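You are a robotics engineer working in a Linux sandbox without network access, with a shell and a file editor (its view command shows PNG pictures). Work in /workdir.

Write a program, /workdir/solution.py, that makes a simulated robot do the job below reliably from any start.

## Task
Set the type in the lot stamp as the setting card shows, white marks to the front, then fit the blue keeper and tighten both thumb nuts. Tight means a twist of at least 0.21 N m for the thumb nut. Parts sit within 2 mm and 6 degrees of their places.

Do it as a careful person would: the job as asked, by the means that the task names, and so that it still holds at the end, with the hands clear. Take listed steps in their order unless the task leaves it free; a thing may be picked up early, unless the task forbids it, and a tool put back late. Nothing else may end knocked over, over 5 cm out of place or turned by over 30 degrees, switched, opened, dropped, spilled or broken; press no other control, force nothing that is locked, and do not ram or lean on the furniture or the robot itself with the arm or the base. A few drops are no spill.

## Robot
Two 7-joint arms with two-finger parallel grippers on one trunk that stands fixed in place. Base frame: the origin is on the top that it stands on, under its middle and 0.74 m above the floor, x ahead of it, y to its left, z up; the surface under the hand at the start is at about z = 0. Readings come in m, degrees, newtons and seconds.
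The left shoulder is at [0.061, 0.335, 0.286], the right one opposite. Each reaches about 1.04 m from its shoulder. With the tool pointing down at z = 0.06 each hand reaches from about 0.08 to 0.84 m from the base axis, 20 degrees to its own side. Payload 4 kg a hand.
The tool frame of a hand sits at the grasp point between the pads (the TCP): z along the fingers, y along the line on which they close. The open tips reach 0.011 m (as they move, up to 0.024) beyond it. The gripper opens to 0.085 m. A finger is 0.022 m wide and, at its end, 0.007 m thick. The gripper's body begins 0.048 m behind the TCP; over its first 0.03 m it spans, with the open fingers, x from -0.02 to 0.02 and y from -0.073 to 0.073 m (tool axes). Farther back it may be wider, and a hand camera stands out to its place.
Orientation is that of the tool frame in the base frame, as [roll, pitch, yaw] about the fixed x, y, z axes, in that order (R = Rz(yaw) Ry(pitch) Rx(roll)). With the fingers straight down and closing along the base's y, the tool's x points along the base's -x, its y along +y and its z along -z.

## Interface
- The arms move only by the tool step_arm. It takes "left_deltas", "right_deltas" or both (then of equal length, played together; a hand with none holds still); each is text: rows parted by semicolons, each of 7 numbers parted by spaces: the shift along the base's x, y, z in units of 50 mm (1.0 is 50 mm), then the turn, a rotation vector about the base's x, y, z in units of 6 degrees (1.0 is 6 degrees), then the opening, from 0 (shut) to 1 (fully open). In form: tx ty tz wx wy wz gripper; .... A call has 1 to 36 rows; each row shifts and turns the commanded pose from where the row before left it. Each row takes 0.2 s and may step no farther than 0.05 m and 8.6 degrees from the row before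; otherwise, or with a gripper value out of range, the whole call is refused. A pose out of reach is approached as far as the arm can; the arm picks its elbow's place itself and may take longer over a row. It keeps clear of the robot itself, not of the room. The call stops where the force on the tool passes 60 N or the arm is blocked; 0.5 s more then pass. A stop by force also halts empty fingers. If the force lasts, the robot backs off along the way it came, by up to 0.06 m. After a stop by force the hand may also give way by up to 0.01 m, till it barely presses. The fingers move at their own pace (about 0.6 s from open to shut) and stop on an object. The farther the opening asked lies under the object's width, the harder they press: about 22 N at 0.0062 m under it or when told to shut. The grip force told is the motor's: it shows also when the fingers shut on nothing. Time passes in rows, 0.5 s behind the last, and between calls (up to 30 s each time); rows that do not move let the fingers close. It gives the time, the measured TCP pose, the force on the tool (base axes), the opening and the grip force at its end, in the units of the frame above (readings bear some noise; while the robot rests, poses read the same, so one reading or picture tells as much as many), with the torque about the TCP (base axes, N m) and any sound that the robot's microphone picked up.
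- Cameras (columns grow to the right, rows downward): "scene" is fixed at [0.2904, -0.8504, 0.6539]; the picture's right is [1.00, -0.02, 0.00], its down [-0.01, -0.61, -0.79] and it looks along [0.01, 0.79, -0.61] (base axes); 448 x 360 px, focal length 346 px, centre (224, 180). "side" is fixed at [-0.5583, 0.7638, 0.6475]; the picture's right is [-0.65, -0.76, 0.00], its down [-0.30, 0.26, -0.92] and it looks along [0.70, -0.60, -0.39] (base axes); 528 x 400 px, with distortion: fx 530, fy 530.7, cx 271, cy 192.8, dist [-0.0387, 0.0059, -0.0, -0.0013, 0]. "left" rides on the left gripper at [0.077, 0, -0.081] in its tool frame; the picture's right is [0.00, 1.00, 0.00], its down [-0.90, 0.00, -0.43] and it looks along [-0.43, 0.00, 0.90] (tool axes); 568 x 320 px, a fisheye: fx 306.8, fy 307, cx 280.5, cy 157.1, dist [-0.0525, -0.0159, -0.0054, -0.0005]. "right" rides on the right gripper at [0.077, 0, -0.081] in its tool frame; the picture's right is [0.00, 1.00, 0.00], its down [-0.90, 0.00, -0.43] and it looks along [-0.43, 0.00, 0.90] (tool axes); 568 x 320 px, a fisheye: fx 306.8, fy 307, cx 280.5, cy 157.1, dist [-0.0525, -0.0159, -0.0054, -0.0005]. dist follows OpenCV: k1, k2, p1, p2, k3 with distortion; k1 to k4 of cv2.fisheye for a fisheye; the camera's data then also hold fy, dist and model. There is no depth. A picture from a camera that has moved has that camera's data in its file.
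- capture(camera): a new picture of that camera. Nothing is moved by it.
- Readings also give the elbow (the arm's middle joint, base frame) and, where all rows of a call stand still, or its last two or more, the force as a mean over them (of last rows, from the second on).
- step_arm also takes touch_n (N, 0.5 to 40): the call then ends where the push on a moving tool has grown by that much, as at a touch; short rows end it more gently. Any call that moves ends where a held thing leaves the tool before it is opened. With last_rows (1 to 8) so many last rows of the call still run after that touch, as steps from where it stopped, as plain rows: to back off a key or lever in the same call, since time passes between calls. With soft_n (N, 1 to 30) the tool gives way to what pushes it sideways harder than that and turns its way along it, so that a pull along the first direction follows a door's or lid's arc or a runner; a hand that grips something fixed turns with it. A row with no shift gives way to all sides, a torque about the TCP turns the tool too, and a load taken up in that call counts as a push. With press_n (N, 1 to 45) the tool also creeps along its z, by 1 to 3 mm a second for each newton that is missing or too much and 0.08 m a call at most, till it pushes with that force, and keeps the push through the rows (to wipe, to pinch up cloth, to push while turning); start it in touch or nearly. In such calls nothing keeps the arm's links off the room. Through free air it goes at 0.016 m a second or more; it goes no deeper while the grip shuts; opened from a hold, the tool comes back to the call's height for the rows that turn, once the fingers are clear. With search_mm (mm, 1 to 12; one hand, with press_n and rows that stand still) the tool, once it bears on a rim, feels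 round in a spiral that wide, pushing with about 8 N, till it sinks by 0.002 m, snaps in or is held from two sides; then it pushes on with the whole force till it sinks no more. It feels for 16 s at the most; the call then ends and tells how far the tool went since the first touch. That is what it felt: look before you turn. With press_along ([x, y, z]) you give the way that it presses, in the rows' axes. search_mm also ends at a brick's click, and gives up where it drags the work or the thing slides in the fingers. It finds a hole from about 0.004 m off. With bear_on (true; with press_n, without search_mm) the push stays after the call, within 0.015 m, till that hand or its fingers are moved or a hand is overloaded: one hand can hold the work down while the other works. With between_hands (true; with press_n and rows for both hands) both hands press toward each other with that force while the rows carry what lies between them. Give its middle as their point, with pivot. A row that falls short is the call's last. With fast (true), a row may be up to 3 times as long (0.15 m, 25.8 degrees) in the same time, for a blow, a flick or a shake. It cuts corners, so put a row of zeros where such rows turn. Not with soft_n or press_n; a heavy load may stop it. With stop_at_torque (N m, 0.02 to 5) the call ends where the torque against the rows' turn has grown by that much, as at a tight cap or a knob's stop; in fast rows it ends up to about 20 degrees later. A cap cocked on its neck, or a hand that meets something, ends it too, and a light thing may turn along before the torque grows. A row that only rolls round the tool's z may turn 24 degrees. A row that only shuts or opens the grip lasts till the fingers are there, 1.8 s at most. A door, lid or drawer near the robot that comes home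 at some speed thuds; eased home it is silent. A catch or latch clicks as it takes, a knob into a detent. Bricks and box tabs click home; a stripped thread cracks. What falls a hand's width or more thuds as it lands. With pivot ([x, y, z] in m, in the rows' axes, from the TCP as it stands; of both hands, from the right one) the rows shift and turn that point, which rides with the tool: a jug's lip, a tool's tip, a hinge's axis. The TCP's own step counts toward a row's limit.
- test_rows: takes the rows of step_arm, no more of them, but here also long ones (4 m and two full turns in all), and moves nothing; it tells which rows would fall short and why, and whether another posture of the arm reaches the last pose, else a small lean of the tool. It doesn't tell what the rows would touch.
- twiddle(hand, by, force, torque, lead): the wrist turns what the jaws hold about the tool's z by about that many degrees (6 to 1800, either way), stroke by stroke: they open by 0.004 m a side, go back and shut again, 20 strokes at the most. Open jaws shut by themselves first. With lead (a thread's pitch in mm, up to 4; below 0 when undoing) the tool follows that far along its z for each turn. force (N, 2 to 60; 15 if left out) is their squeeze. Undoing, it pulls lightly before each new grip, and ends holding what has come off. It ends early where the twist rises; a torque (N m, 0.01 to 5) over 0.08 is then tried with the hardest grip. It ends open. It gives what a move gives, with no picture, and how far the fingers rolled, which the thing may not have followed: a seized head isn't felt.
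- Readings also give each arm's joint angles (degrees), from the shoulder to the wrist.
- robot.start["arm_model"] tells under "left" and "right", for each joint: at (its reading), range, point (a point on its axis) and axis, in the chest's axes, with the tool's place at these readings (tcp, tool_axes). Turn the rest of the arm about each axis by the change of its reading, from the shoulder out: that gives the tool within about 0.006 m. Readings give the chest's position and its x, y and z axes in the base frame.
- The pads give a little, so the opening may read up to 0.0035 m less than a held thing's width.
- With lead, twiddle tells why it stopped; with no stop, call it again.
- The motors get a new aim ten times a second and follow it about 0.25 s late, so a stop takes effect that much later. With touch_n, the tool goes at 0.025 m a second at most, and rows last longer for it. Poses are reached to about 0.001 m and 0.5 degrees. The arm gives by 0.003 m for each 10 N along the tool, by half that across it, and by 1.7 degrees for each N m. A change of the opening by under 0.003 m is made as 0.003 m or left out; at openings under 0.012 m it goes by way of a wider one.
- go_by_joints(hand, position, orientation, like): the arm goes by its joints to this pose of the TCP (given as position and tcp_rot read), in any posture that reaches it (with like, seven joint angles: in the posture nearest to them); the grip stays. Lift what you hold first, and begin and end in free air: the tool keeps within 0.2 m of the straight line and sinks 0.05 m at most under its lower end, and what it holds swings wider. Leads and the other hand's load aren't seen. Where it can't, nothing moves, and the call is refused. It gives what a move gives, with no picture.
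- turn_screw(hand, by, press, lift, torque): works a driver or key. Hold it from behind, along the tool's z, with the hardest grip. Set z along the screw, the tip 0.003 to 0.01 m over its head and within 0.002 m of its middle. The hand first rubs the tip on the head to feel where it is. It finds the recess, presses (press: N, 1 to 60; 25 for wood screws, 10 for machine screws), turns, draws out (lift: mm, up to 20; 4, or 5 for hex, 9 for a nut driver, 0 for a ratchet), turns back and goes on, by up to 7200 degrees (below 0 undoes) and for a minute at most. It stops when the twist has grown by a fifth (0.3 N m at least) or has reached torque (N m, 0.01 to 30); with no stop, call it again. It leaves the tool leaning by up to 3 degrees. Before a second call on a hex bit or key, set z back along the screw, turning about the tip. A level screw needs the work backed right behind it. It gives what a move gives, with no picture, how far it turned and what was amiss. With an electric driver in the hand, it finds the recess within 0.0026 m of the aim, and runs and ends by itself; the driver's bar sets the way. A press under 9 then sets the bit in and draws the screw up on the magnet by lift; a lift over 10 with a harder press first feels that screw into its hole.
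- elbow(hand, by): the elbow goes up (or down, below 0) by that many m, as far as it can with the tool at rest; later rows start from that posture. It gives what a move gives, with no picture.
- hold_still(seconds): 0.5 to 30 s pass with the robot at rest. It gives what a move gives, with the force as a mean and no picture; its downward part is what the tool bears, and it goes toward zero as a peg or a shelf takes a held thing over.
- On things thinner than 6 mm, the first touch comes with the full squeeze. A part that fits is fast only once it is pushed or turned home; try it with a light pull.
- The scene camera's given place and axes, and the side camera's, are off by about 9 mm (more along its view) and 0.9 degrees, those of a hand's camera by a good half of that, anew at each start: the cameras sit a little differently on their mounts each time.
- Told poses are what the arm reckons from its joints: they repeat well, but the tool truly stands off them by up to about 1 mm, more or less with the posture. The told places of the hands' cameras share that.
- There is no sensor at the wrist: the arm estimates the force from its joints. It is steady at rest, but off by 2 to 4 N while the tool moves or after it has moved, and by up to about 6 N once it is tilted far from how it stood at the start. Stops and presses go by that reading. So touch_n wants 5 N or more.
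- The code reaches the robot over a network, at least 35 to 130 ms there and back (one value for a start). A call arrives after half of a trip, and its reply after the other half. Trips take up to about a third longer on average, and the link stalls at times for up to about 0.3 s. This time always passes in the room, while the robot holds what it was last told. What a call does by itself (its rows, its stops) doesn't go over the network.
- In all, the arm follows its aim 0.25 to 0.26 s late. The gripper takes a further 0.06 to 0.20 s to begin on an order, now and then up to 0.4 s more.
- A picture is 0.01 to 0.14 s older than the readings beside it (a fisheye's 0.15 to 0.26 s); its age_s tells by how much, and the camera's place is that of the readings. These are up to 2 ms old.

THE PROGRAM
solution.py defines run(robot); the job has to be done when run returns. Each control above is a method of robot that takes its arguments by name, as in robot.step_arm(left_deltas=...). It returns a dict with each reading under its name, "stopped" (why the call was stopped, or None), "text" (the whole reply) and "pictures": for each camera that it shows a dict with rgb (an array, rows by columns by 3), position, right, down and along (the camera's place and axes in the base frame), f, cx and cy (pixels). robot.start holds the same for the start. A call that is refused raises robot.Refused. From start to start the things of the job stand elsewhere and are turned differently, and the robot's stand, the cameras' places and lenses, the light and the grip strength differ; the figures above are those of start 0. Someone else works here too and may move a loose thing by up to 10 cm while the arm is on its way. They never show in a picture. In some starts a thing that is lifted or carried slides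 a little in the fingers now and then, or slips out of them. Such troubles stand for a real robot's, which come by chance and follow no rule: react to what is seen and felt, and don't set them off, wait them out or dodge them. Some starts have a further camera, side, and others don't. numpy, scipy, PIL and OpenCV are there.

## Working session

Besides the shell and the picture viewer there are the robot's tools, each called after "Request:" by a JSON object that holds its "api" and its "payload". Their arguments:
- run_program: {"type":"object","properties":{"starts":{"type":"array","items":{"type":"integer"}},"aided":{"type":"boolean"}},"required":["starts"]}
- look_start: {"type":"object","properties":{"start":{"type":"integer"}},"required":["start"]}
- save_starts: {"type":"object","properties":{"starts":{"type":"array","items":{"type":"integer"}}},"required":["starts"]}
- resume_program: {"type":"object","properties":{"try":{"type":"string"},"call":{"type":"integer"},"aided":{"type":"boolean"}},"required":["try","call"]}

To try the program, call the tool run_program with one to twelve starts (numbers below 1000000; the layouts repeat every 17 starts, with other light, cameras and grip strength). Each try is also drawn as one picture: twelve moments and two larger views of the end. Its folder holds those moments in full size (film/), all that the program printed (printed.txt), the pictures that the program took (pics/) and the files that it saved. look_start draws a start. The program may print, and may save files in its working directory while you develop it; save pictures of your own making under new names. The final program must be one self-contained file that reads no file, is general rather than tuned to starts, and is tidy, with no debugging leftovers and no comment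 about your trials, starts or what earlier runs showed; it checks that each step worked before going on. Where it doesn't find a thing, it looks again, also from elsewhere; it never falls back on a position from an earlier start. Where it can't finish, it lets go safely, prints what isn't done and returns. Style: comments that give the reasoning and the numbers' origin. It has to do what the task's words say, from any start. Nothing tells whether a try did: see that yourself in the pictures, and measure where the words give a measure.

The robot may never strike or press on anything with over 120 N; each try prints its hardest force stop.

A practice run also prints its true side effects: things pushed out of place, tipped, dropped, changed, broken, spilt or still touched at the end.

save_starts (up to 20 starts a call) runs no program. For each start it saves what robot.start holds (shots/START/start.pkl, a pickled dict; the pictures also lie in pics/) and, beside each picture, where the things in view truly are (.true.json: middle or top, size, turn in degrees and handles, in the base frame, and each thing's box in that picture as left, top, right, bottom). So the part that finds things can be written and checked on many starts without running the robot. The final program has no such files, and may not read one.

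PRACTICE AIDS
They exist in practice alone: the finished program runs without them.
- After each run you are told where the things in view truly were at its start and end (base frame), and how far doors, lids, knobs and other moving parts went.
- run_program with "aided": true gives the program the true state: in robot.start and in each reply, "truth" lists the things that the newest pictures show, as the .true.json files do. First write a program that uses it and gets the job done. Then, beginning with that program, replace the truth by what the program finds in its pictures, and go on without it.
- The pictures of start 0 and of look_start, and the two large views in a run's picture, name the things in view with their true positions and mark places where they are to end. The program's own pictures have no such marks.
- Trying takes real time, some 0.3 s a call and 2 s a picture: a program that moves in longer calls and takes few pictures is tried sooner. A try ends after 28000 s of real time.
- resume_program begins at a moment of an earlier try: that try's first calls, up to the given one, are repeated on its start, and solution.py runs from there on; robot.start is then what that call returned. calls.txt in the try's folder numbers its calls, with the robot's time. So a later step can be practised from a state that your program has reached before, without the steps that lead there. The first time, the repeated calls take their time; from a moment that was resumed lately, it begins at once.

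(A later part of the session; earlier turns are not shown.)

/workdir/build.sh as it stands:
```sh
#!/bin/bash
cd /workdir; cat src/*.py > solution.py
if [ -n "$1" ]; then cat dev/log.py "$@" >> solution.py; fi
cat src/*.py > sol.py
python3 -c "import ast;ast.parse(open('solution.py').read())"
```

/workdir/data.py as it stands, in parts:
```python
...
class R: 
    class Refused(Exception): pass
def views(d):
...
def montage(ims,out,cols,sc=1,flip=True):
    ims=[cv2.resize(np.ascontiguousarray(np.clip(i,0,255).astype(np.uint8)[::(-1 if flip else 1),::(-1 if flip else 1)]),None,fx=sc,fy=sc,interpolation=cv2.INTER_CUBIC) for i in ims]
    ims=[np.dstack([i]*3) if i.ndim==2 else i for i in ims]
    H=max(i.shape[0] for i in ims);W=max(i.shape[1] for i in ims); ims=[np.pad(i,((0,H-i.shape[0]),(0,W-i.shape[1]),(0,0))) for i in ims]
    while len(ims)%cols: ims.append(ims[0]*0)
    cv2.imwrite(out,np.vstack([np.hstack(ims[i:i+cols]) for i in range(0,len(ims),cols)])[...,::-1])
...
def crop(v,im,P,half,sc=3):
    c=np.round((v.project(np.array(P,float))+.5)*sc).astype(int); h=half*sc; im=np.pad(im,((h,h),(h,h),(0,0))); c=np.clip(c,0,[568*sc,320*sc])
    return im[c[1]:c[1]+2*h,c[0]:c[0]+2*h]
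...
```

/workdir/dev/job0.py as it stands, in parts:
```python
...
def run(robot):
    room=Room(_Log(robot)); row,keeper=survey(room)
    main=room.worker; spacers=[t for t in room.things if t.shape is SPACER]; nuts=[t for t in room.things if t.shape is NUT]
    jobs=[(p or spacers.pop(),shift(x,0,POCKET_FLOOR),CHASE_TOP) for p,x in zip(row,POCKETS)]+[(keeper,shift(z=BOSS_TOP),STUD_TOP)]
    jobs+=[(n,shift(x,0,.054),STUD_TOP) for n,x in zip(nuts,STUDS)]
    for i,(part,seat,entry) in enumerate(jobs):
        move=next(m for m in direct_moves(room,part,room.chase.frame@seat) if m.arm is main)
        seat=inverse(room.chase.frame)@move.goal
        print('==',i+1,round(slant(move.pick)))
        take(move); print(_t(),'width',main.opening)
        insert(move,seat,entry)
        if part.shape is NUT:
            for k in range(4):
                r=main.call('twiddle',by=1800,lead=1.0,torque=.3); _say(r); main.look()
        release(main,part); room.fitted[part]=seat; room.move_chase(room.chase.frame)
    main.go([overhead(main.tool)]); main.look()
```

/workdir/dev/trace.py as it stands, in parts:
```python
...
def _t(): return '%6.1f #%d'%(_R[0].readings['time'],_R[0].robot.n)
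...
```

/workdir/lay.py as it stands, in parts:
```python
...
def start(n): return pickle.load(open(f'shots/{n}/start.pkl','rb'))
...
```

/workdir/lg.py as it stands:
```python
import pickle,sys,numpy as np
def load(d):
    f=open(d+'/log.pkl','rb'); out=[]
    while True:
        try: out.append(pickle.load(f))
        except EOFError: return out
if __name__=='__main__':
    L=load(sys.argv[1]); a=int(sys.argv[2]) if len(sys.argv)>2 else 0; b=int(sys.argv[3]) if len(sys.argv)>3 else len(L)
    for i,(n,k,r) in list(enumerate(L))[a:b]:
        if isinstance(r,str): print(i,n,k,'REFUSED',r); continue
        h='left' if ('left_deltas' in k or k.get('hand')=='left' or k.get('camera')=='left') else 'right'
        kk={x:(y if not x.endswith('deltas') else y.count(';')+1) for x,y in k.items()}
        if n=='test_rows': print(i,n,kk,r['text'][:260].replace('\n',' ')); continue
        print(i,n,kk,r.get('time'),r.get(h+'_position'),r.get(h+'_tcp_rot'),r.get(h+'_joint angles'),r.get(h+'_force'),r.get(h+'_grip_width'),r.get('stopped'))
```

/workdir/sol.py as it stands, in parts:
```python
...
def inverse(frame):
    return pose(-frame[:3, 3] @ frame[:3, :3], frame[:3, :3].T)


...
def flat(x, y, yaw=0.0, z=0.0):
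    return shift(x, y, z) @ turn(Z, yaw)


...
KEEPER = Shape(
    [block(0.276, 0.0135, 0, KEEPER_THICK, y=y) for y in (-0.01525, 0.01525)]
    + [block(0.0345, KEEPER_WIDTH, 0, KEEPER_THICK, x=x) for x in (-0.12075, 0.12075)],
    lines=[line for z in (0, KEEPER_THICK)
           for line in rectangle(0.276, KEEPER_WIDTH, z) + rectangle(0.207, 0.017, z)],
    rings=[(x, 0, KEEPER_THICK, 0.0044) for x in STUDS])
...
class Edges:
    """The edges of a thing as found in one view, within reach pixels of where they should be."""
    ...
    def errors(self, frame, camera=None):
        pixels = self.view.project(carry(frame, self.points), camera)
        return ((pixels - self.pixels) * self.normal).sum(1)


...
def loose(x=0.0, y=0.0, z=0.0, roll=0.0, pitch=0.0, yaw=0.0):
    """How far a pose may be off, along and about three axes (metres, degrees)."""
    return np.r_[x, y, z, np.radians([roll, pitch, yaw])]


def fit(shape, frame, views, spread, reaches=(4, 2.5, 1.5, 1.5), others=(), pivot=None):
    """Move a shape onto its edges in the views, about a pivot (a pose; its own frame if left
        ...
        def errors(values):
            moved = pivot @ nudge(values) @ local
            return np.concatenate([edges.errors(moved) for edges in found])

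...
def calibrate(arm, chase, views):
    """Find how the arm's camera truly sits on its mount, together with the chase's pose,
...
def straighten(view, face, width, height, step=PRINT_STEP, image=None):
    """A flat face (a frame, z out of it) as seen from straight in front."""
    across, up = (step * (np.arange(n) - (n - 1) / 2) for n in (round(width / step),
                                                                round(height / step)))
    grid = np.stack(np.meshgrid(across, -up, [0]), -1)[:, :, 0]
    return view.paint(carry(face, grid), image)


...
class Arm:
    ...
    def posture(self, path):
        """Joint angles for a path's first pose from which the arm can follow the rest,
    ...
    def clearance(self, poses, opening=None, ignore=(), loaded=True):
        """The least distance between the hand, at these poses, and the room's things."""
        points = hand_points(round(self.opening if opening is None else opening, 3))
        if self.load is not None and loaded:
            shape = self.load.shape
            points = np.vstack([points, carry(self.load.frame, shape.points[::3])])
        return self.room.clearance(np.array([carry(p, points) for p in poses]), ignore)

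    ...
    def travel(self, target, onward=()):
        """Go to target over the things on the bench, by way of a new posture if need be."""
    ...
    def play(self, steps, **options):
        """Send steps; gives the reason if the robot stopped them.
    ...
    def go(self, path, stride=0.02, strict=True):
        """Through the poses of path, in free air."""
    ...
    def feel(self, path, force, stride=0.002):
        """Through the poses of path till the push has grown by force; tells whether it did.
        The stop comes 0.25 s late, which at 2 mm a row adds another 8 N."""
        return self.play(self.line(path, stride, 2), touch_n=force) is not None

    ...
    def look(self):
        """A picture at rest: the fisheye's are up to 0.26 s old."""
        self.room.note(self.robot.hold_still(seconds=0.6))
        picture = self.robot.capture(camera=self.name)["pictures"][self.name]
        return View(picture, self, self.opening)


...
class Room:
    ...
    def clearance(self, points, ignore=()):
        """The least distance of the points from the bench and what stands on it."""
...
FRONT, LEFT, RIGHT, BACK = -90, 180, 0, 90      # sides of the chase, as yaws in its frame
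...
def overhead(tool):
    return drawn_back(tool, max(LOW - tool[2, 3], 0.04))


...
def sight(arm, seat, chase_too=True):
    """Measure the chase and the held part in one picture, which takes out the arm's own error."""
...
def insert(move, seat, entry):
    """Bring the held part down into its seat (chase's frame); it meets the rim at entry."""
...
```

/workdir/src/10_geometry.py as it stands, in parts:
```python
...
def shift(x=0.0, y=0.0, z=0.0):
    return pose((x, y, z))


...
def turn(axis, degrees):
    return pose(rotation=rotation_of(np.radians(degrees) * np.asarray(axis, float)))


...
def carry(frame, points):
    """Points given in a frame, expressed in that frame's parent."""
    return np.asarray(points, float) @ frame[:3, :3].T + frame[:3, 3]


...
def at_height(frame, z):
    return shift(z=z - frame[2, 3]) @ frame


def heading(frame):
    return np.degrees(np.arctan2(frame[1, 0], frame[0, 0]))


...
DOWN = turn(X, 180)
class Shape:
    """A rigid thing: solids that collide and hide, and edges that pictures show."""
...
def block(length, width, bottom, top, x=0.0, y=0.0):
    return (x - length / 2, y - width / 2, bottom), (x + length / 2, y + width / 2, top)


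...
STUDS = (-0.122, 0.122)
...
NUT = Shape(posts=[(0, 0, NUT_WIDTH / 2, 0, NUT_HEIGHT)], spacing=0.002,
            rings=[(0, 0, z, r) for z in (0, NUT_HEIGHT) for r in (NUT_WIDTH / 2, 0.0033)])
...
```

Request:
{"api": "run_program", "payload": {"starts": [2]}}

```text
start 2: the program crashed; ended at 600 s after 422 calls; force stops 0; side effects: ls keeper is still touched; picture: runs/015_start2/film.png
truly, at the start (base frame, m): letter p type middle [0.405, -0.288, 0.027], turned -90.0 degrees; figure seven type middle [0.405, 0.354, 0.027], turned -90.0 degrees; brass spacer middle [0.341, -0.463, 0.017], turned 83.0 degrees; figure two type middle [0.295, 0.312, 0.027], turned -90.0 degrees; figure five type middle [0.295, 0.186, 0.027], turned -90.0 degrees; figure four type middle [0.295, 0.228, 0.027], turned -90.0 degrees; figure three type middle [0.295, 0.27, 0.027], turned -90.0 degrees; brass spacer middle [0.484, -0.338, 0.017], turned 83.0 degrees; letter g type middle [0.405, 0.228, 0.027], turned -90.0 degrees; letter r type middle [0.405, -0.33, 0.027], turned -90.0 degrees; letter k type middle [0.405, -0.246, 0.027], turned -90.0 degrees; figure one type middle [0.295, 0.354, 0.027], turned -90.0 degrees; keeper plate middle [0.166, 0.009, 0.004], turned 84.0 degrees; thumb nut middle [0.278, -0.147, 0.008], turned -53.0 degrees; thumb nut middle [0.329, -0.236, 0.008], turned -44.0 degrees; setting card middle [0.563, 0.087, 0.133], turned -95.0 degrees
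truly, at the end (base frame, m): letter p type middle [0.375, -0.123, 0.039], turned -90.0 degrees; figure seven type middle [0.375, -0.107, 0.039], turned -90.0 degrees; brass spacer middle [0.375, -0.09, 0.037], turned -90.0 degrees; figure two type middle [0.375, -0.073, 0.039], turned -90.0 degrees; figure five type middle [0.375, -0.056, 0.039], turned -90.0 degrees; figure four type middle [0.375, -0.039, 0.039], turned -90.0 degrees; figure three type middle [0.375, -0.021, 0.039], turned -90.0 degrees; brass spacer middle [0.375, -0.005, 0.037], turned -90.0 degrees; letter g type middle [0.375, 0.013, 0.039], turned -89.0 degrees; letter r type middle [0.375, 0.03, 0.039], turned -90.0 degrees; letter k type middle [0.375, 0.047, 0.039], turned -90.0 degrees; figure one type middle [0.375, 0.064, 0.039], turned -90.0 degrees; keeper plate middle [0.375, -0.029, 0.069], turned -90.0 degrees; thumb nut middle [0.278, -0.147, 0.008], turned -53.0 degrees; thumb nut middle [0.329, -0.236, 0.008], turned -44.0 degrees; type chase middle [0.375, -0.03, 0.033], turned -90.0 degrees
 0.03 -38.98|0.0 0.5 -0.1) F [-0.7, 3.0, -0.4]
== 11 16
 502.4 #347 confirm 0.82 (-384.6 30.1 8.0|-0.4 0.0)
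 507.4 #351 confirm 0.98 (-385.2 30.2 8.0|-0.2 0.0)
 512.0 #354 width 0.0201
 519.4 #358 sight 0.94 0.97 (-1.43 -1.12 64.23|-0.2 0.1 0.4) load (0.88 0.13 -42.54|0.0 -15.7 0.1) F [0.1, 2.2, -1.4]
 522.6 #361 sight 0.90 0.81 (1.09 -0.32 16.24|-0.0 -0.3 -0.0) load (0.85 0.20 -42.54|0.0 -15.6 0.2) F [0.3, 4.2, -3.1]
 526.9 #364 sight 0.00 0.87 (-0.54 0.12 -0.90|0.1 0.1 0.2) load (0.91 0.09 -42.54|0.0 -15.6 0.3) F [0.5, 6.5, -1.2]
== 12 0
 533.4 #370 confirm 0.79 (258.3 30.1 8.0|0.8 0.0)
 538.4 #374 confirm 0.83 (258.9 29.9 8.0|0.5 0.0)
 542.8 #377 width 0.0201
 547.4 #381 sight 0.97 0.67 (0.41 0.11 66.11|0.1 0.3 -0.1) load (-2.27 0.17 -38.79|0.0 0.2 -0.0) F [-0.2, 1.3, -1.7]
 550.7 #384 sight 0.78 0.63 (-0.30 0.31 15.81|0.1 0.1 -0.2) load (-2.35 0.31 -38.80|0.0 0.1 -0.0) F [0.2, 1.5, -1.3]
 554.8 #387 sight 0.00 0.97 (-0.01 -0.10 0.21|0.1 0.1 -0.2) load (-2.72 0.29 -38.79|0.0 0.2 -0.0) F [-0.4, -1.1, 1.2]
== 13 0
 565.7 #393 confirm 0.90 (-40.0 -208.8 0.0|173.5 0.0)
 570.1 #397 confirm 0.85 (-40.0 -208.6 0.0|173.5 0.0)
 574.9 #400 width 0.044
 582.9 #404 sight 0.60 0.79 (0.16 -59.42 56.91|-0.0 0.4 0.4) load (-0.74 0.08 -23.10|0.0 0.3 -0.0) F [0.6, 2.6, -6.4]
 587.1 #407 sight 0.00 0.81 (-0.37 0.68 23.70|0.0 -0.2 0.1) load (-0.74 0.18 -23.10|-0.0 0.3 -0.0) F [0.5, 1.9, -5.1]
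 590.3 #410 sight 0.00 0.78 (-0.25 0.72 20.00|-0.1 0.3 0.1) load (-0.76 0.16 -23.09|-0.0 0.4 -0.0) F [1.3, 2.1, -4.1]
 592.3 #413 sight 0.00 0.81 (0.14 0.68 22.20|0.0 -0.2 0.0) load (-0.77 0.18 -23.09|0.0 0.4 -0.0) F [-1.6, 3.1, -3.5]
 595.4 #416 sight 0.00 0.80 (0.02 -0.14 19.10|0.0 0.2 0.0) load (-0.82 0.16 -23.09|0.0 0.6 -0.0) F [0.8, 2.1, -4.3]
 597.5 #419 sight 0.00 0.73 (-1.19 -0.45 23.00|-0.0 0.3 0.0) load (-0.83 0.15 -23.09|-0.0 0.7 -0.0) F [1.8, 0.0, -6.4]
 600.4 #422 sight 0.00 0.81 (0.51 0.12 19.10|0.1 -0.2 0.0) load (-0.87 0.18 -23.09|0.0 0.8 -0.0) F [2.7, -0.5, -5.0]
Traceback (most recent call last):
  File "solution.py", line 1672, in run
    insert(move,seat,entry)
    ~~~~~~^^^^^^^^^^^^^^^^^
  File "solution.py", line 1594, in insert
    raise Trouble(f"the {part.name} does not go into its place")
<run_path>.Trouble: the keeper does not go into its place
```

```bash
cd /workdir && grep -A4 -E "^== " runs/015_start2/printed.txt | grep -c sight; grep "sight 0.00" runs/015_start2/printed.txt | cut -c1-75; python3 - <<'E'
import lg,numpy as np,data
from sol import *
room,V=data.views('runs/015_start2')
W=[v for v in V if v.call>390]
print([v.call for v in W])
data.montage([v.rgb for v in W[:4]+W[-1:]],'m.png',2,1.4)
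E
```

```text
13
 208.6 #132 sight 0.00 0.88 (-0.27 0.69 -0.13|-0.0 -0.2 -0.2) load (-1.00 0
 238.5 #155 sight 0.00 0.79 (-0.34 0.44 -0.20|0.1 0.1 0.1) load (-3.63 0.19
 270.7 #179 sight 0.00 0.58 (-0.06 0.98 0.11|-0.0 0.3 0.2) load (-2.59 0.64
 300.8 #203 sight 0.00 0.97 (-0.03 -0.03 -0.30|-0.0 -0.1 -0.1) load (-2.84 
 337.6 #226 sight 0.00 0.86 (0.66 0.44 0.01|0.1 0.1 -0.1) load (-3.07 0.37 
 367.5 #249 sight 0.00 0.97 (0.09 0.26 -0.21|0.0 -0.2 0.1) load (-3.60 0.23
 396.8 #272 sight 0.00 0.94 (-0.41 -0.14 -0.08|-0.0 0.4 -0.1) load (-3.50 0
 425.9 #295 sight 0.00 0.81 (-0.18 0.48 -0.19|0.1 0.3 0.3) load (-3.39 0.30
 457.2 #318 sight 0.00 0.81 (-0.69 0.28 -0.68|-0.0 0.4 0.1) load (-3.81 0.3
 494.3 #341 sight 0.00 0.86 (-0.09 0.17 0.01|0.1 0.2 -0.1) load (-2.59 0.03
 526.9 #364 sight 0.00 0.87 (-0.54 0.12 -0.90|0.1 0.1 0.2) load (0.91 0.09 
 554.8 #387 sight 0.00 0.97 (-0.01 -0.10 0.21|0.1 0.1 -0.2) load (-2.72 0.2
 587.1 #407 sight 0.00 0.81 (-0.37 0.68 23.70|0.0 -0.2 0.1) load (-0.74 0.1
 590.3 #410 sight 0.00 0.78 (-0.25 0.72 20.00|-0.1 0.3 0.1) load (-0.76 0.1
 592.3 #413 sight 0.00 0.81 (0.14 0.68 22.20|0.0 -0.2 0.0) load (-0.77 0.18
 595.4 #416 sight 0.00 0.80 (0.02 -0.14 19.10|0.0 0.2 0.0) load (-0.82 0.16
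 597.5 #419 sight 0.00 0.73 (-1.19 -0.45 23.00|-0.0 0.3 0.0) load (-0.83 0.
 600.4 #422 sight 0.00 0.81 (0.51 0.12 19.10|0.1 -0.2 0.0) load (-0.87 0.18
[393, 397, 404, 407, 410, 413, 416, 419, 422]
```

View /workdir/m.png

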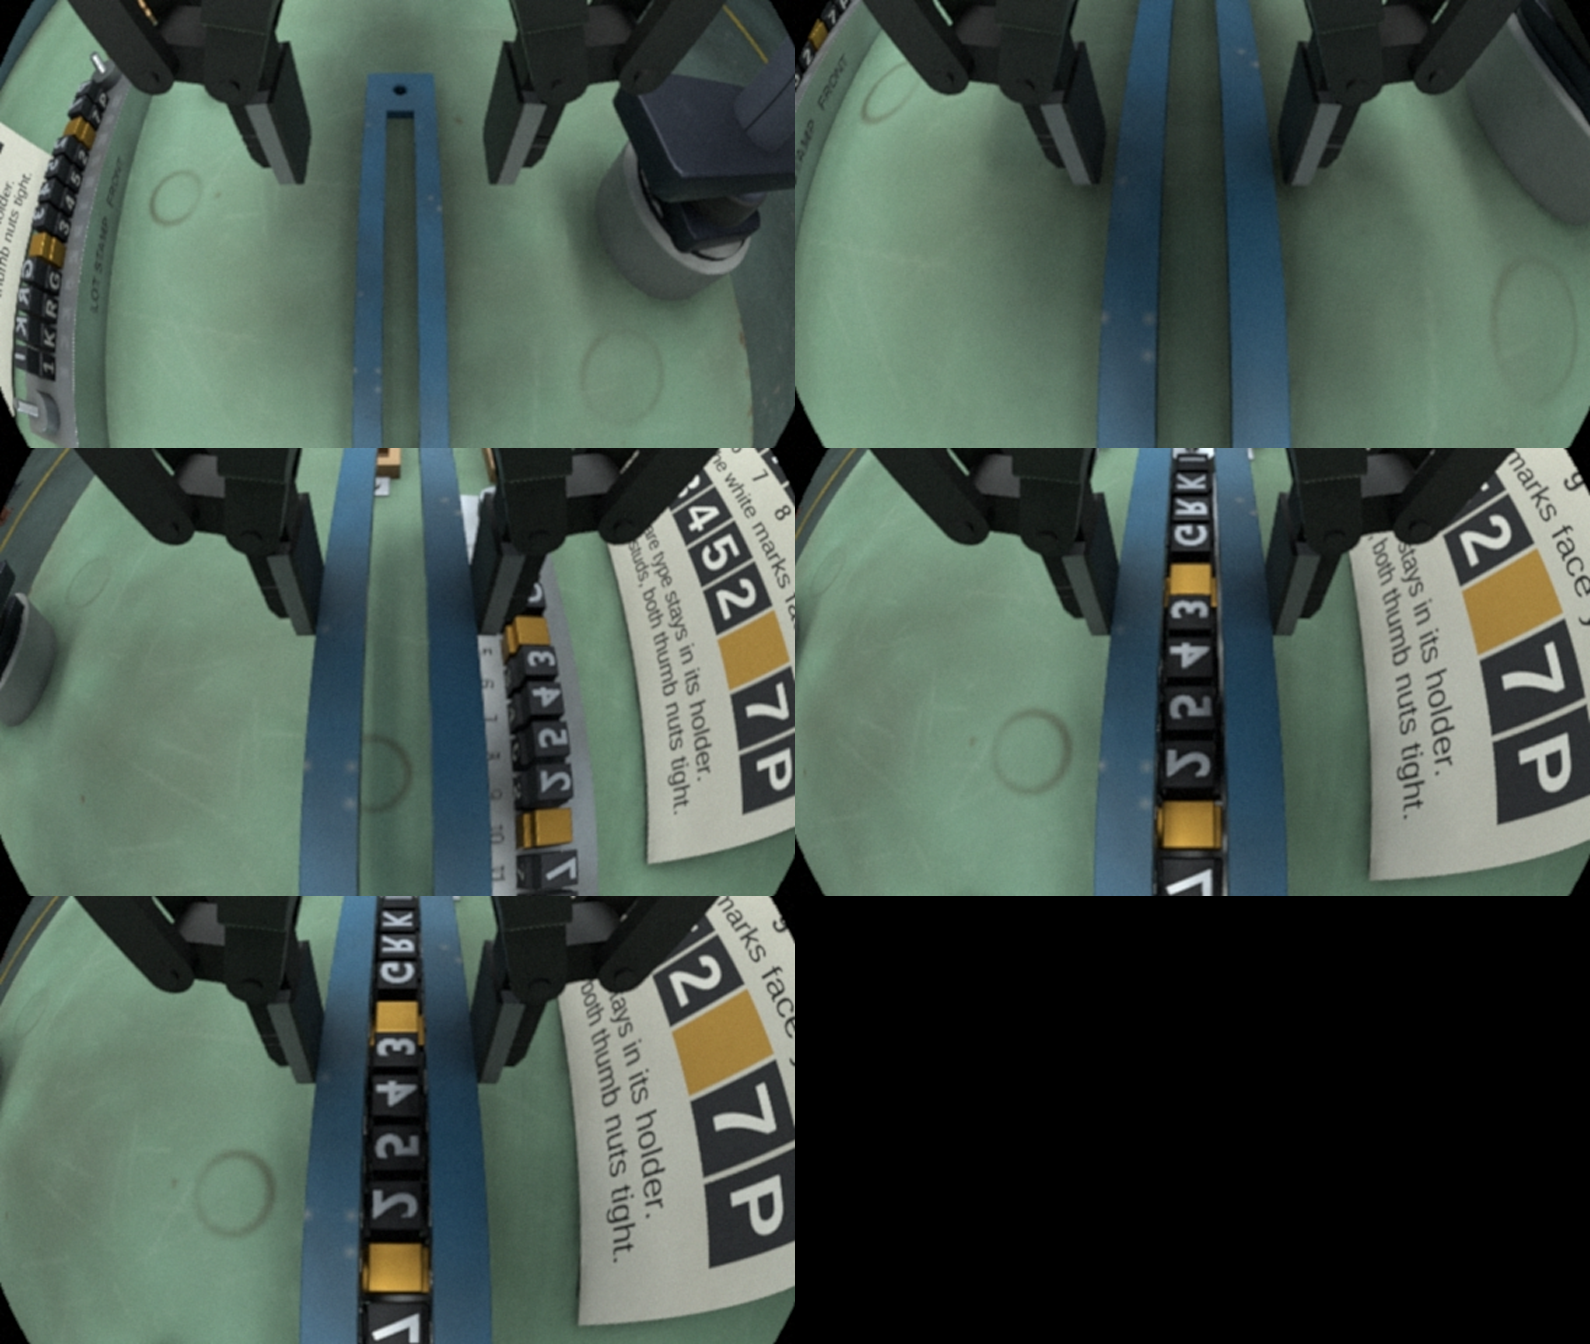

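View /workdir/runs/015_start2/film/11_600s.png

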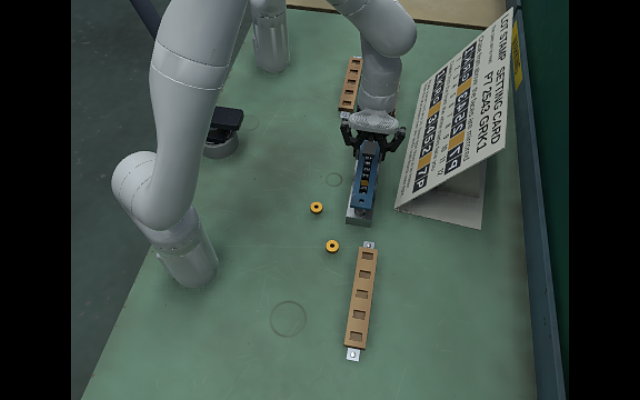

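```bash
cd /workdir && cat > dev/log.py <<'E'


import pickle as _pickle
REPLAY=None
class _Log:
    def __init__(s, robot):
        s._r=robot; s.start=robot.start; s.Refused=robot.Refused; s.f=open('log.pkl','wb'); s.n=0; s.old=[]
        if REPLAY:
            f=open('/workdir/runs/%s/log.pkl'%REPLAY[0],'rb'); s.start=_pickle.load(f)[2]; n=0
            while n<REPLAY[1]:
                s.old.append(_pickle.load(f)); n+=not isinstance(s.old[-1][2],str)
        s.truth=s.start.get('truth')
        _pickle.dump(('start',{},s.start),s.f)
    def __getattr__(s,name):
        f=getattr(s._r,name)
        def call(**k):
            try:
                if s.old:
                    n,k,r=s.old.pop(0); assert n==name,('replay',s.n,n,name)
                    if isinstance(r,str): raise s.Refused(r)
                else: r=f(**k)
            except s.Refused as e:
                _pickle.dump((name,k,str(e)),s.f); print('   REFUSED',name,e); raise
            s.n+=1; s.truth=r.get('truth',s.truth)
            _pickle.dump((name,k,r),s.f); s.f.flush(); return r
        return call
E
grep -n "" runs/015_start2/calls.txt | sed -n 386,392p | cut -c1-120
python3 - <<'E'
s=open('/workdir/dev/job0.py').read()
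s=s.replace("        move=next(m","""        if part is keeper:
            main.go([overhead(main.tool)])
            for P in [carry(keeper.frame,(x,0,.008)) for x in STUDS]+[carry(room.chase.frame,(x,0,.06)) for x in STUDS]+[nuts[0].middle]:
                for side,t in((RIGHT,25),(LEFT,25),(FRONT,0)):
                    arm=main
                    attitude = turn(Z, heading(room.chase.frame) + side) @ DOWN @ turn(Y, t)
                    camera = attitude @ arm.mount @ turn(X, 6)
                    tool = shift(*(P - camera[:3, 3] - .15 * camera[:3, 2])) @ attitude
                    if arm.clearance([tool],.085)<.005 or arm.posture([tool]) is None: print('skip'); continue
                    arm.grip=.085
                    try: arm.travel(tool); arm.look(); print('look',P.round(3),side)
                    except Trouble as e: print(e)
            return
        move=next(m""")
open('/workdir/dev/job1.py','w').write(s+"REPLAY=('015_start2',389)\n")
E
./build.sh dev/trace.py dev/job1.py
```

```text
386:386 554.8 s hold_still
387:387 554.9 s capture
388:388 556.2 s step_arm
389:389 557.6 s step_arm
390:390 557.8 s test_rows
391:391 564.5 s step_arm
392:392 565.7 s hold_still
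```

Request:
{"api": "resume_program", "payload": {"try": "015_start2", "call": 389}}

```text
start 2: the program ran to its end; ended at 684 s after 60 calls; force stops 0; side effects: none; picture: runs/016_start2/film.png
truly, at the start (base frame, m): letter p type middle [0.405, -0.288, 0.027], turned -90.0 degrees; figure seven type middle [0.405, 0.354, 0.027], turned -90.0 degrees; brass spacer middle [0.341, -0.463, 0.017], turned 83.0 degrees; figure two type middle [0.295, 0.312, 0.027], turned -90.0 degrees; figure five type middle [0.295, 0.186, 0.027], turned -90.0 degrees; figure four type middle [0.295, 0.228, 0.027], turned -90.0 degrees; figure three type middle [0.295, 0.27, 0.027], turned -90.0 degrees; brass spacer middle [0.484, -0.338, 0.017], turned 83.0 degrees; letter g type middle [0.405, 0.228, 0.027], turned -90.0 degrees; letter r type middle [0.405, -0.33, 0.027], turned -90.0 degrees; letter k type middle [0.405, -0.246, 0.027], turned -90.0 degrees; figure one type middle [0.295, 0.354, 0.027], turned -90.0 degrees; keeper plate middle [0.166, 0.009, 0.004], turned 84.0 degrees; thumb nut middle [0.278, -0.147, 0.008], turned -53.0 degrees; thumb nut middle [0.329, -0.236, 0.008], turned -44.0 degrees; setting card middle [0.563, 0.087, 0.133], turned -95.0 degrees
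truly, at the end (base frame, m): letter p type middle [0.375, -0.123, 0.039], turned -90.0 degrees; figure seven type middle [0.375, -0.107, 0.039], turned -90.0 degrees; brass spacer middle [0.375, -0.09, 0.037], turned -90.0 degrees; figure two type middle [0.375, -0.073, 0.039], turned -90.0 degrees; figure five type middle [0.375, -0.056, 0.039], turned -90.0 degrees; figure four type middle [0.375, -0.039, 0.039], turned -90.0 degrees; figure three type middle [0.375, -0.021, 0.039], turned -90.0 degrees; brass spacer middle [0.375, -0.005, 0.037], turned -90.0 degrees; letter g type middle [0.375, 0.013, 0.039], turned -89.0 degrees; letter r type middle [0.375, 0.03, 0.039], turned -90.0 degrees; letter k type middle [0.375, 0.047, 0.039], turned -90.0 degrees; figure one type middle [0.375, 0.064, 0.039], turned -90.0 degrees; keeper plate middle [0.166, 0.009, 0.004], turned 84.0 degrees; thumb nut middle [0.278, -0.147, 0.008], turned -53.0 degrees; thumb nut middle [0.345, -0.294, 0.008], turned -44.0 degrees; type chase middle [0.375, -0.03, 0.033], turned -90.0 degrees
.0) F [1.3, 1.1, -2.3]
 425.9 #295 sight 0.00 0.81 (-0.18 0.48 -0.19|0.1 0.3 0.3) load (-3.39 0.30 -38.88|-0.0 0.5 0.1) F [0.1, 2.1, -1.0]
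== 9 0
 433.4 #301 confirm 0.66 (-342.3 -80.3 8.0|0.4 0.0)
 438.5 #305 confirm 0.87 (-342.1 -80.6 8.0|0.4 0.0)
 443.1 #308 width 0.0201
 449.7 #312 sight 0.96 0.88 (-0.36 -0.25 66.79|0.0 -0.2 0.3) load (-3.26 0.10 -38.61|0.0 -0.1 -0.0) F [-0.1, 4.0, -3.0]
 452.9 #315 sight 0.88 0.57 (-0.43 -0.74 15.61|-0.0 0.2 0.2) load (-3.75 0.30 -38.58|-0.0 0.3 -0.1) F [1.1, 3.6, -1.7]
 457.2 #318 sight 0.00 0.81 (-0.69 0.28 -0.68|-0.0 0.4 0.1) load (-3.81 0.31 -38.57|-0.0 0.5 -0.1) F [-2.0, 3.6, 0.1]
== 10 0
 468.8 #324 confirm 0.95 (433.1 -33.8 0.0|173.3 0.0)
 473.7 #328 confirm 0.92 (432.6 -33.9 0.0|171.9 0.0)
 478.1 #331 width 0.0201
 486.8 #335 sight 0.96 0.98 (0.66 0.38 66.82|-0.0 0.5 0.0) load (-2.64 0.15 -38.99|0.0 0.3 -0.1) F [-0.7, 1.8, -1.6]
 490.0 #338 sight 0.91 0.90 (0.24 -0.52 16.41|0.1 0.1 -0.1) load (-2.57 0.14 -38.98|0.0 0.4 -0.1) F [-1.0, 2.4, -3.0]
 494.3 #341 sight 0.00 0.86 (-0.09 0.17 0.01|0.1 0.2 -0.1) load (-2.59 0.03 -38.98|0.0 0.5 -0.1) F [-0.7, 3.0, -0.4]
== 11 16
 502.4 #347 confirm 0.82 (-384.6 30.1 8.0|-0.4 0.0)
 507.4 #351 confirm 0.98 (-385.2 30.2 8.0|-0.2 0.0)
 512.0 #354 width 0.0201
 519.4 #358 sight 0.94 0.97 (-1.43 -1.12 64.23|-0.2 0.1 0.4) load (0.88 0.13 -42.54|0.0 -15.7 0.1) F [0.1, 2.2, -1.4]
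 522.6 #361 sight 0.90 0.81 (1.09 -0.32 16.24|-0.0 -0.3 -0.0) load (0.85 0.20 -42.54|0.0 -15.6 0.2) F [0.3, 4.2, -3.1]
 526.9 #364 sight 0.00 0.87 (-0.54 0.12 -0.90|0.1 0.1 0.2) load (0.91 0.09 -42.54|0.0 -15.6 0.3) F [0.5, 6.5, -1.2]
== 12 0
 533.4 #370 confirm 0.79 (258.3 30.1 8.0|0.8 0.0)
 538.4 #374 confirm 0.83 (258.9 29.9 8.0|0.5 0.0)
 542.8 #377 width 0.0201
 547.4 #381 sight 0.97 0.67 (0.41 0.11 66.11|0.1 0.3 -0.1) load (-2.27 0.17 -38.79|0.0 0.2 -0.0) F [-0.2, 1.3, -1.7]
 550.7 #384 sight 0.78 0.63 (-0.30 0.31 15.81|0.1 0.1 -0.2) load (-2.35 0.31 -38.80|0.0 0.1 -0.0) F [0.2, 1.5, -1.3]
 554.8 #387 sight 0.00 0.97 (-0.01 -0.10 0.21|0.1 0.1 -0.2) load (-2.72 0.29 -38.79|0.0 0.2 -0.0) F [-0.4, -1.1, 1.2]
look [ 0.153 -0.112  0.008] 0
skip
look [ 0.153 -0.112  0.008] -90
look [0.18  0.131 0.008] 0
skip
look [0.18  0.131 0.008] -90
look [0.375 0.092 0.06 ] 0
look [0.375 0.092 0.06 ] 180
look [0.375 0.092 0.06 ] -90
look [ 0.376 -0.152  0.06 ] 0
look [ 0.376 -0.152  0.06 ] 180
look [ 0.376 -0.152  0.06 ] -90
look [ 0.33  -0.236  0.008] 0
look [ 0.33  -0.236  0.008] 180
look [ 0.33  -0.236  0.008] -90
```

```bash
cd /workdir && cat > t3.py <<'E'
import lg,numpy as np,data,sys
from sol import *
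room,V=data.views('runs/016_start2'); a=room.arms[1]
C=flat(.375,-.03,-90)
F,s=calibrate(a,C,[v for v in V if v.arm is a and 5<v.call<38]); a.mount_doubt=.0012
W=[v for v in V if v.call>389]
K=flat(.166,.009,84)
K,s=fit(KEEPER,K,W[:4],loose(.003,.003,0,yaw=2)); print(s,(inverse(F)@K)[:3,3]*1000,heading(inverse(F)@K))
if __name__=='__main__':
  ims=[]
  for v,x in zip(W[:4],(-.122,-.122,.122,.122)):
    ims.append(straighten(v,K@shift(x,0,.008),.05,.05,.000125))
  for v,x in zip(W[4:10],[-.122]*3+[.122]*3):
    ims.append(data.crop(v,cv2.resize(v.rgb,None,fx=5,fy=5,interpolation=cv2.INTER_CUBIC),carry(F,(x,0,.055)),40,5)[::-1,::-1])
  for v in W[10:]:
    ims.append(cv2.resize(v.rgb[:, 124:444],None,fx=1.25,fy=1.25)[::-1,::-1])
  data.montage(ims,'m.png',4,1,False)
E
python3 t3.py
```

```text
0.8597864768683274 [-3.94599278e+01 -2.08805737e+02 -2.39333879e-02] 173.69040820485017
```

View /workdir/m.png

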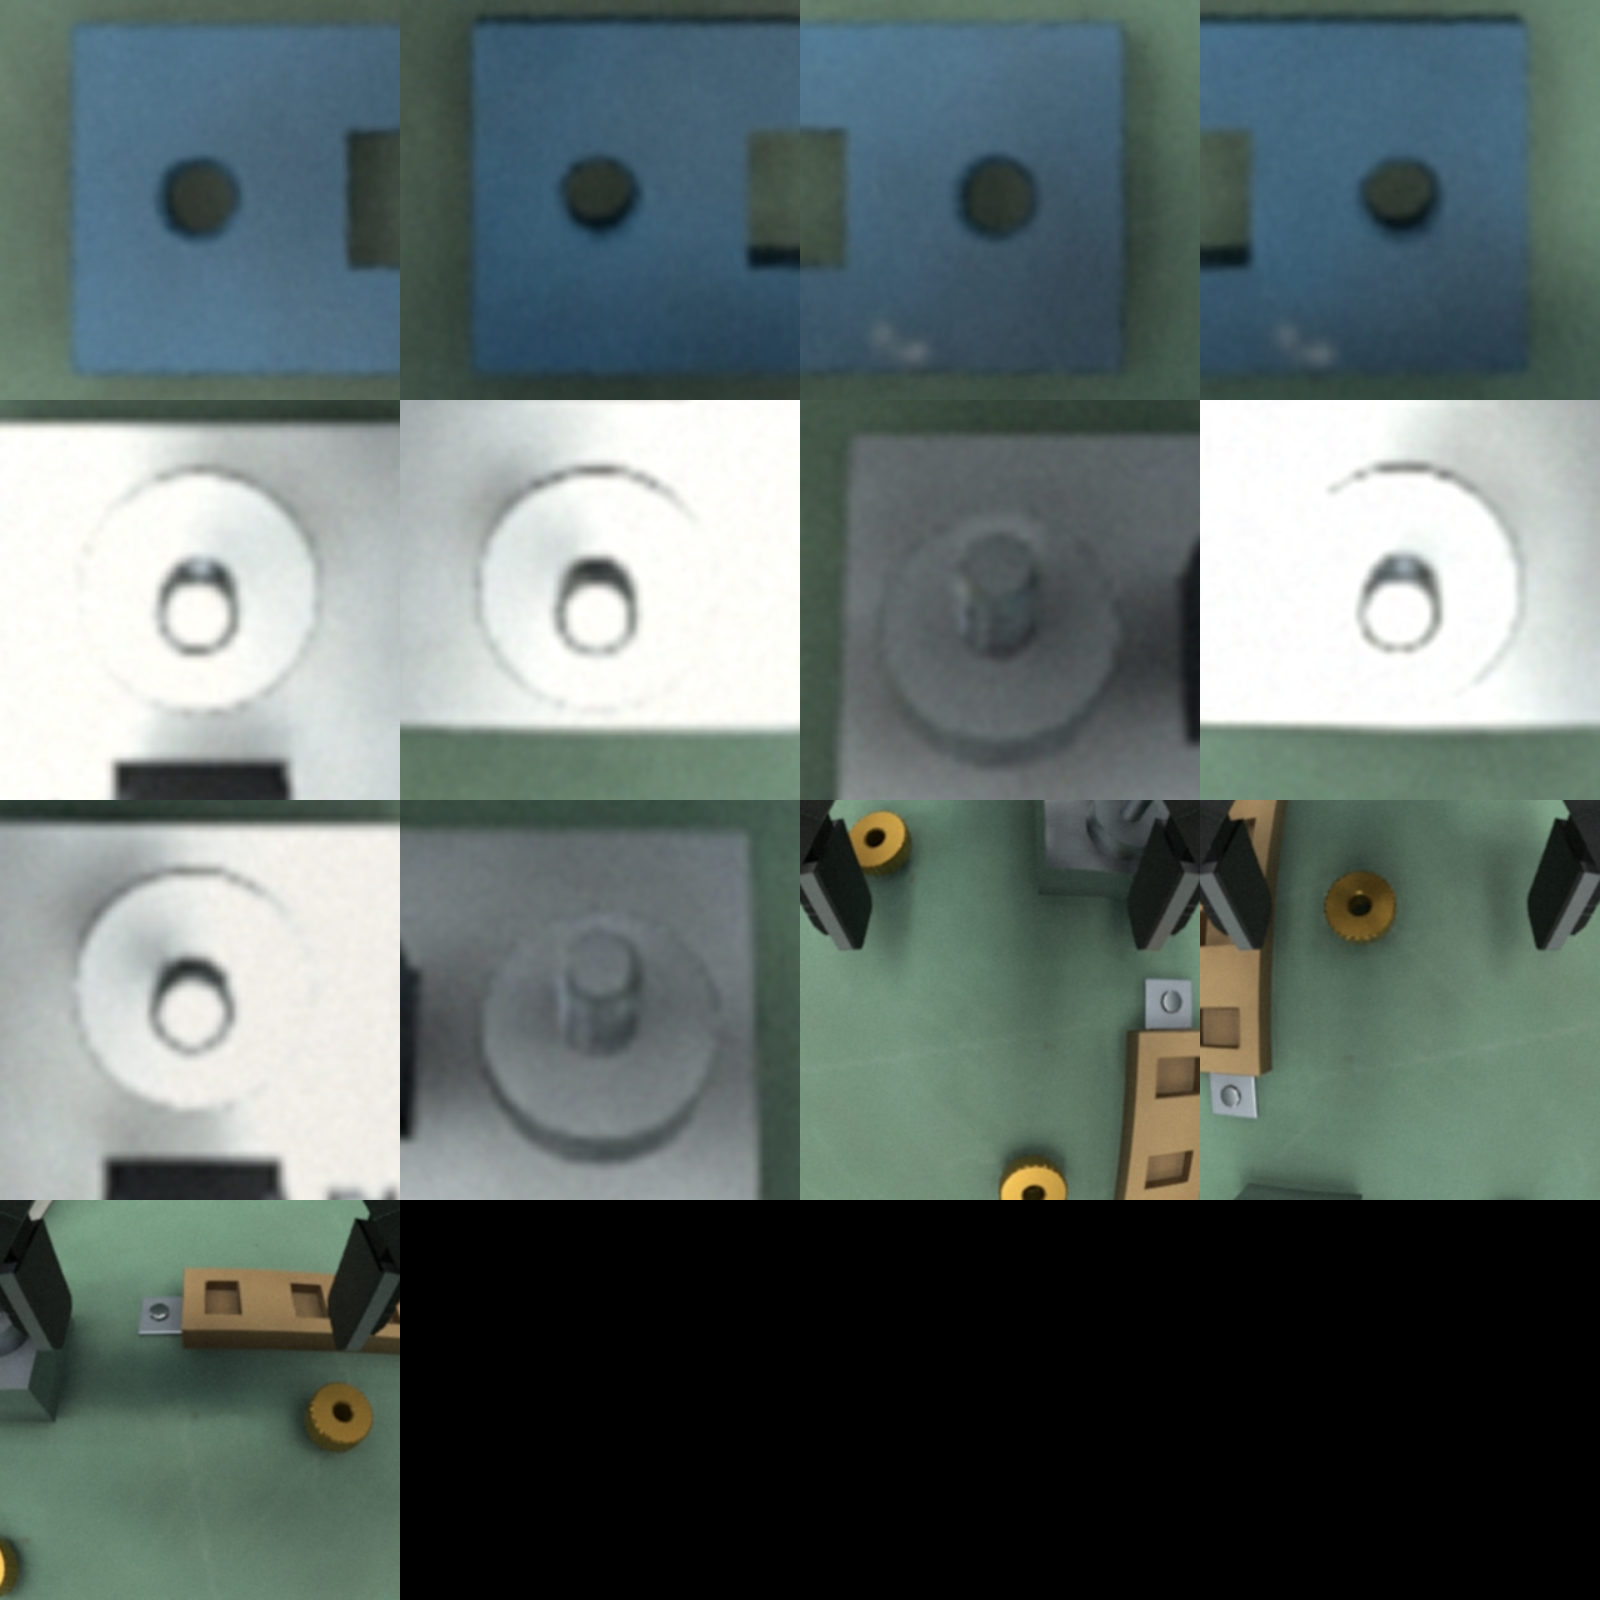

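```bash
cd /workdir && cat > t4.py <<'E'
from t3 import *
def scan(name,make,vals,F,views,sp):
    out=[]
    for x in vals:
        sh=make(x); G,s=fit(sh,F,views,sp,(2,1.5,1.2))
        E=np.concatenate([Edges(v,sh,G,1.5).errors(G) for v in views]); out.append('%.2f:%.2f/%.2f'%(x*1000,s,np.minimum(abs(E),1).mean()))
    print(name,*out)
far=[block(.001,.001,-1,-.999)]
sp=loose(.001,.001)
for z in (0.008,0):
  for x,Vs in((-.122,W[:1]),(.122,W[2:3])):
    scan('hole z%g'%z,lambda r:Shape(far,rings=[(x,0,z,r)],spacing=.001),np.arange(.004,.0056,.00025),K,Vs,sp)
for x,Vs in((-.122,W[:2]),(.122,W[2:4])):
    G,s=fit(Shape(far,rings=[(x,0,.008,.0048)],spacing=.001),K,Vs,sp); print('hole at',x,(inverse(K)@G)[:3,3]*1000)
    for e in(.138,.1035):
        for v in Vs:
            G,s=fit(Shape(far,lines=[((np.sign(x)*e,-.008,.008),(np.sign(x)*e,.008,.008))],spacing=.001),K,[v],loose(.001)); print(' edge',np.sign(x)*e,round((inverse(K)@G)[0,3]*1000,2),end='')
    print()
for x,Vs in((-.122,W[4:7]),(.122,W[7:10])):
    scan('stud',lambda r:Shape(far,rings=[(x,0,.066,r)],spacing=.001),np.arange(.003,.0046,.00025),F,Vs,loose(.001,.001,.001))
    G,s=fit(Shape(far,rings=[(x,0,.066,.0034)],spacing=.001),F,Vs,loose(.001,.001,.001)); print('stud at',x,(inverse(F)@G)[:3,3]*1000)
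N=flat(.345,-.294); N,s=fit(NUT,N,W[10:],loose(.002,.002)); print(s)
scan('nut hole',lambda r:Shape(far,rings=[(0,0,.016,r)],spacing=.001),np.arange(.003,.005,.00025),N,W[11:],sp)
scan('nut',lambda r:Shape(far,rings=[(0,0,.016,r)],spacing=.001),np.arange(.013,.015,.00025),N,W[11:],sp)
E
python3 t4.py
python3 - <<'E'
s=open('/workdir/dev/job0.py').read()
s=s.replace("        insert(move,seat,entry)\n","""        if part is keeper:
            arm=main
            def target(level): return room.chase.frame @ at_height(seat, level) @ inverse(arm.load.frame)
            arm.travel(overhead(move.place), [move.place]); arm.go([target(.07)]); sight(arm,seat,False)
            for dx,dy,dw in((0,0,0),(.002,0,0),(-.003,.001,.5),(.001,-.001,-.8),(0,0,1.2),(0,0,0)):
                print('--',dx,dy,dw)
                off=room.chase.frame@flat(dx,dy,dw)@inverse(room.chase.frame)
                arm.go([off@target(.069)]); arm.feel([off@target(.041)],6)
                for k in range(3):
                    level=(inverse(room.chase.frame) @ arm.tool @ arm.load.frame)[2, 3]
                    if level<.049: break
                    arm.play([np.zeros(6)]*2,press_n=10,search_mm=4,press_along=[0,0,-1]); print(_t(),[l for l in room.readings['text'].split('\\n') if not l.startswith(('left','chest','right','time'))])
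                    sight(arm,seat,False)
                if dx or dw or not hasattr(room,'once'):
                    room.once=1; arm.go([at_height(arm.aim,arm.aim[2,3]+.07-min(level,.066))],stride=.004); sight(arm,seat,False)
        else: insert(move,seat,entry)
""")
open('/workdir/dev/job1.py','w').write(s+"REPLAY=('015_start2',389)\n")
E
./build.sh dev/trace.py dev/job1.py
```

```text
0.8597864768683274 [-3.94599278e+01 -2.08805737e+02 -2.39333879e-02] 173.69040820485017
hole z0.008 4.00:0.40/0.61 4.25:0.59/0.48 4.50:0.71/0.48 4.75:0.67/0.45 5.00:0.84/0.45 5.25:0.97/0.25 5.50:0.86/0.49
hole z0.008 4.00:0.64/0.52 4.25:0.74/0.35 4.50:0.71/0.64 4.75:0.67/0.56 5.00:0.97/0.48 5.25:0.91/0.24 5.50:0.83/0.46
hole z0 4.00:0.60/0.46 4.25:0.74/0.45 4.50:0.86/0.36 4.75:0.53/0.67 5.00:0.59/0.56 5.25:0.76/0.47 5.50:0.94/0.21
hole z0 4.00:0.48/0.45 4.25:0.59/0.51 4.50:0.82/0.35 4.75:0.80/0.50 5.00:0.62/0.57 5.25:0.91/0.48 5.50:0.91/0.29
hole at -0.122 [0.05284473 0.79610317 0.        ]
 edge -0.138 0.18 edge -0.138 0.21 edge -0.1035 -0.13 edge -0.1035 -0.01
hole at 0.122 [-0.07833569  0.77663552  0.        ]
 edge 0.138 -0.76 edge 0.138 -0.01 edge 0.1035 -0.69 edge 0.1035 -0.14
stud 3.00:0.93/0.37 3.25:0.80/0.50 3.50:0.76/0.48 3.75:0.68/0.54 4.00:0.69/0.48 4.25:0.56/0.62 4.50:0.51/0.63
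stud at -0.122 [-0.43722591 -0.19825675  0.12872556]
stud 3.00:0.82/0.42 3.25:0.90/0.44 3.50:0.88/0.47 3.75:0.79/0.47 4.00:0.69/0.51 4.25:0.57/0.62 4.50:0.54/0.65
stud at 0.122 [0.2794784  0.12466908 0.61221697]
0.57
nut hole 3.00:0.21/0.62 3.25:0.28/0.66 3.50:0.39/0.52 3.75:0.42/0.53 4.00:0.68/0.57 4.25:0.87/0.50 4.50:0.89/0.38 4.75:0.80/0.48
nut 13.00:0.68/0.49 13.25:0.81/0.42 13.50:0.82/0.44 13.75:0.71/0.53 14.00:0.76/0.50 14.25:0.69/0.59 14.50:0.54/0.57 14.75:0.45/0.51
```

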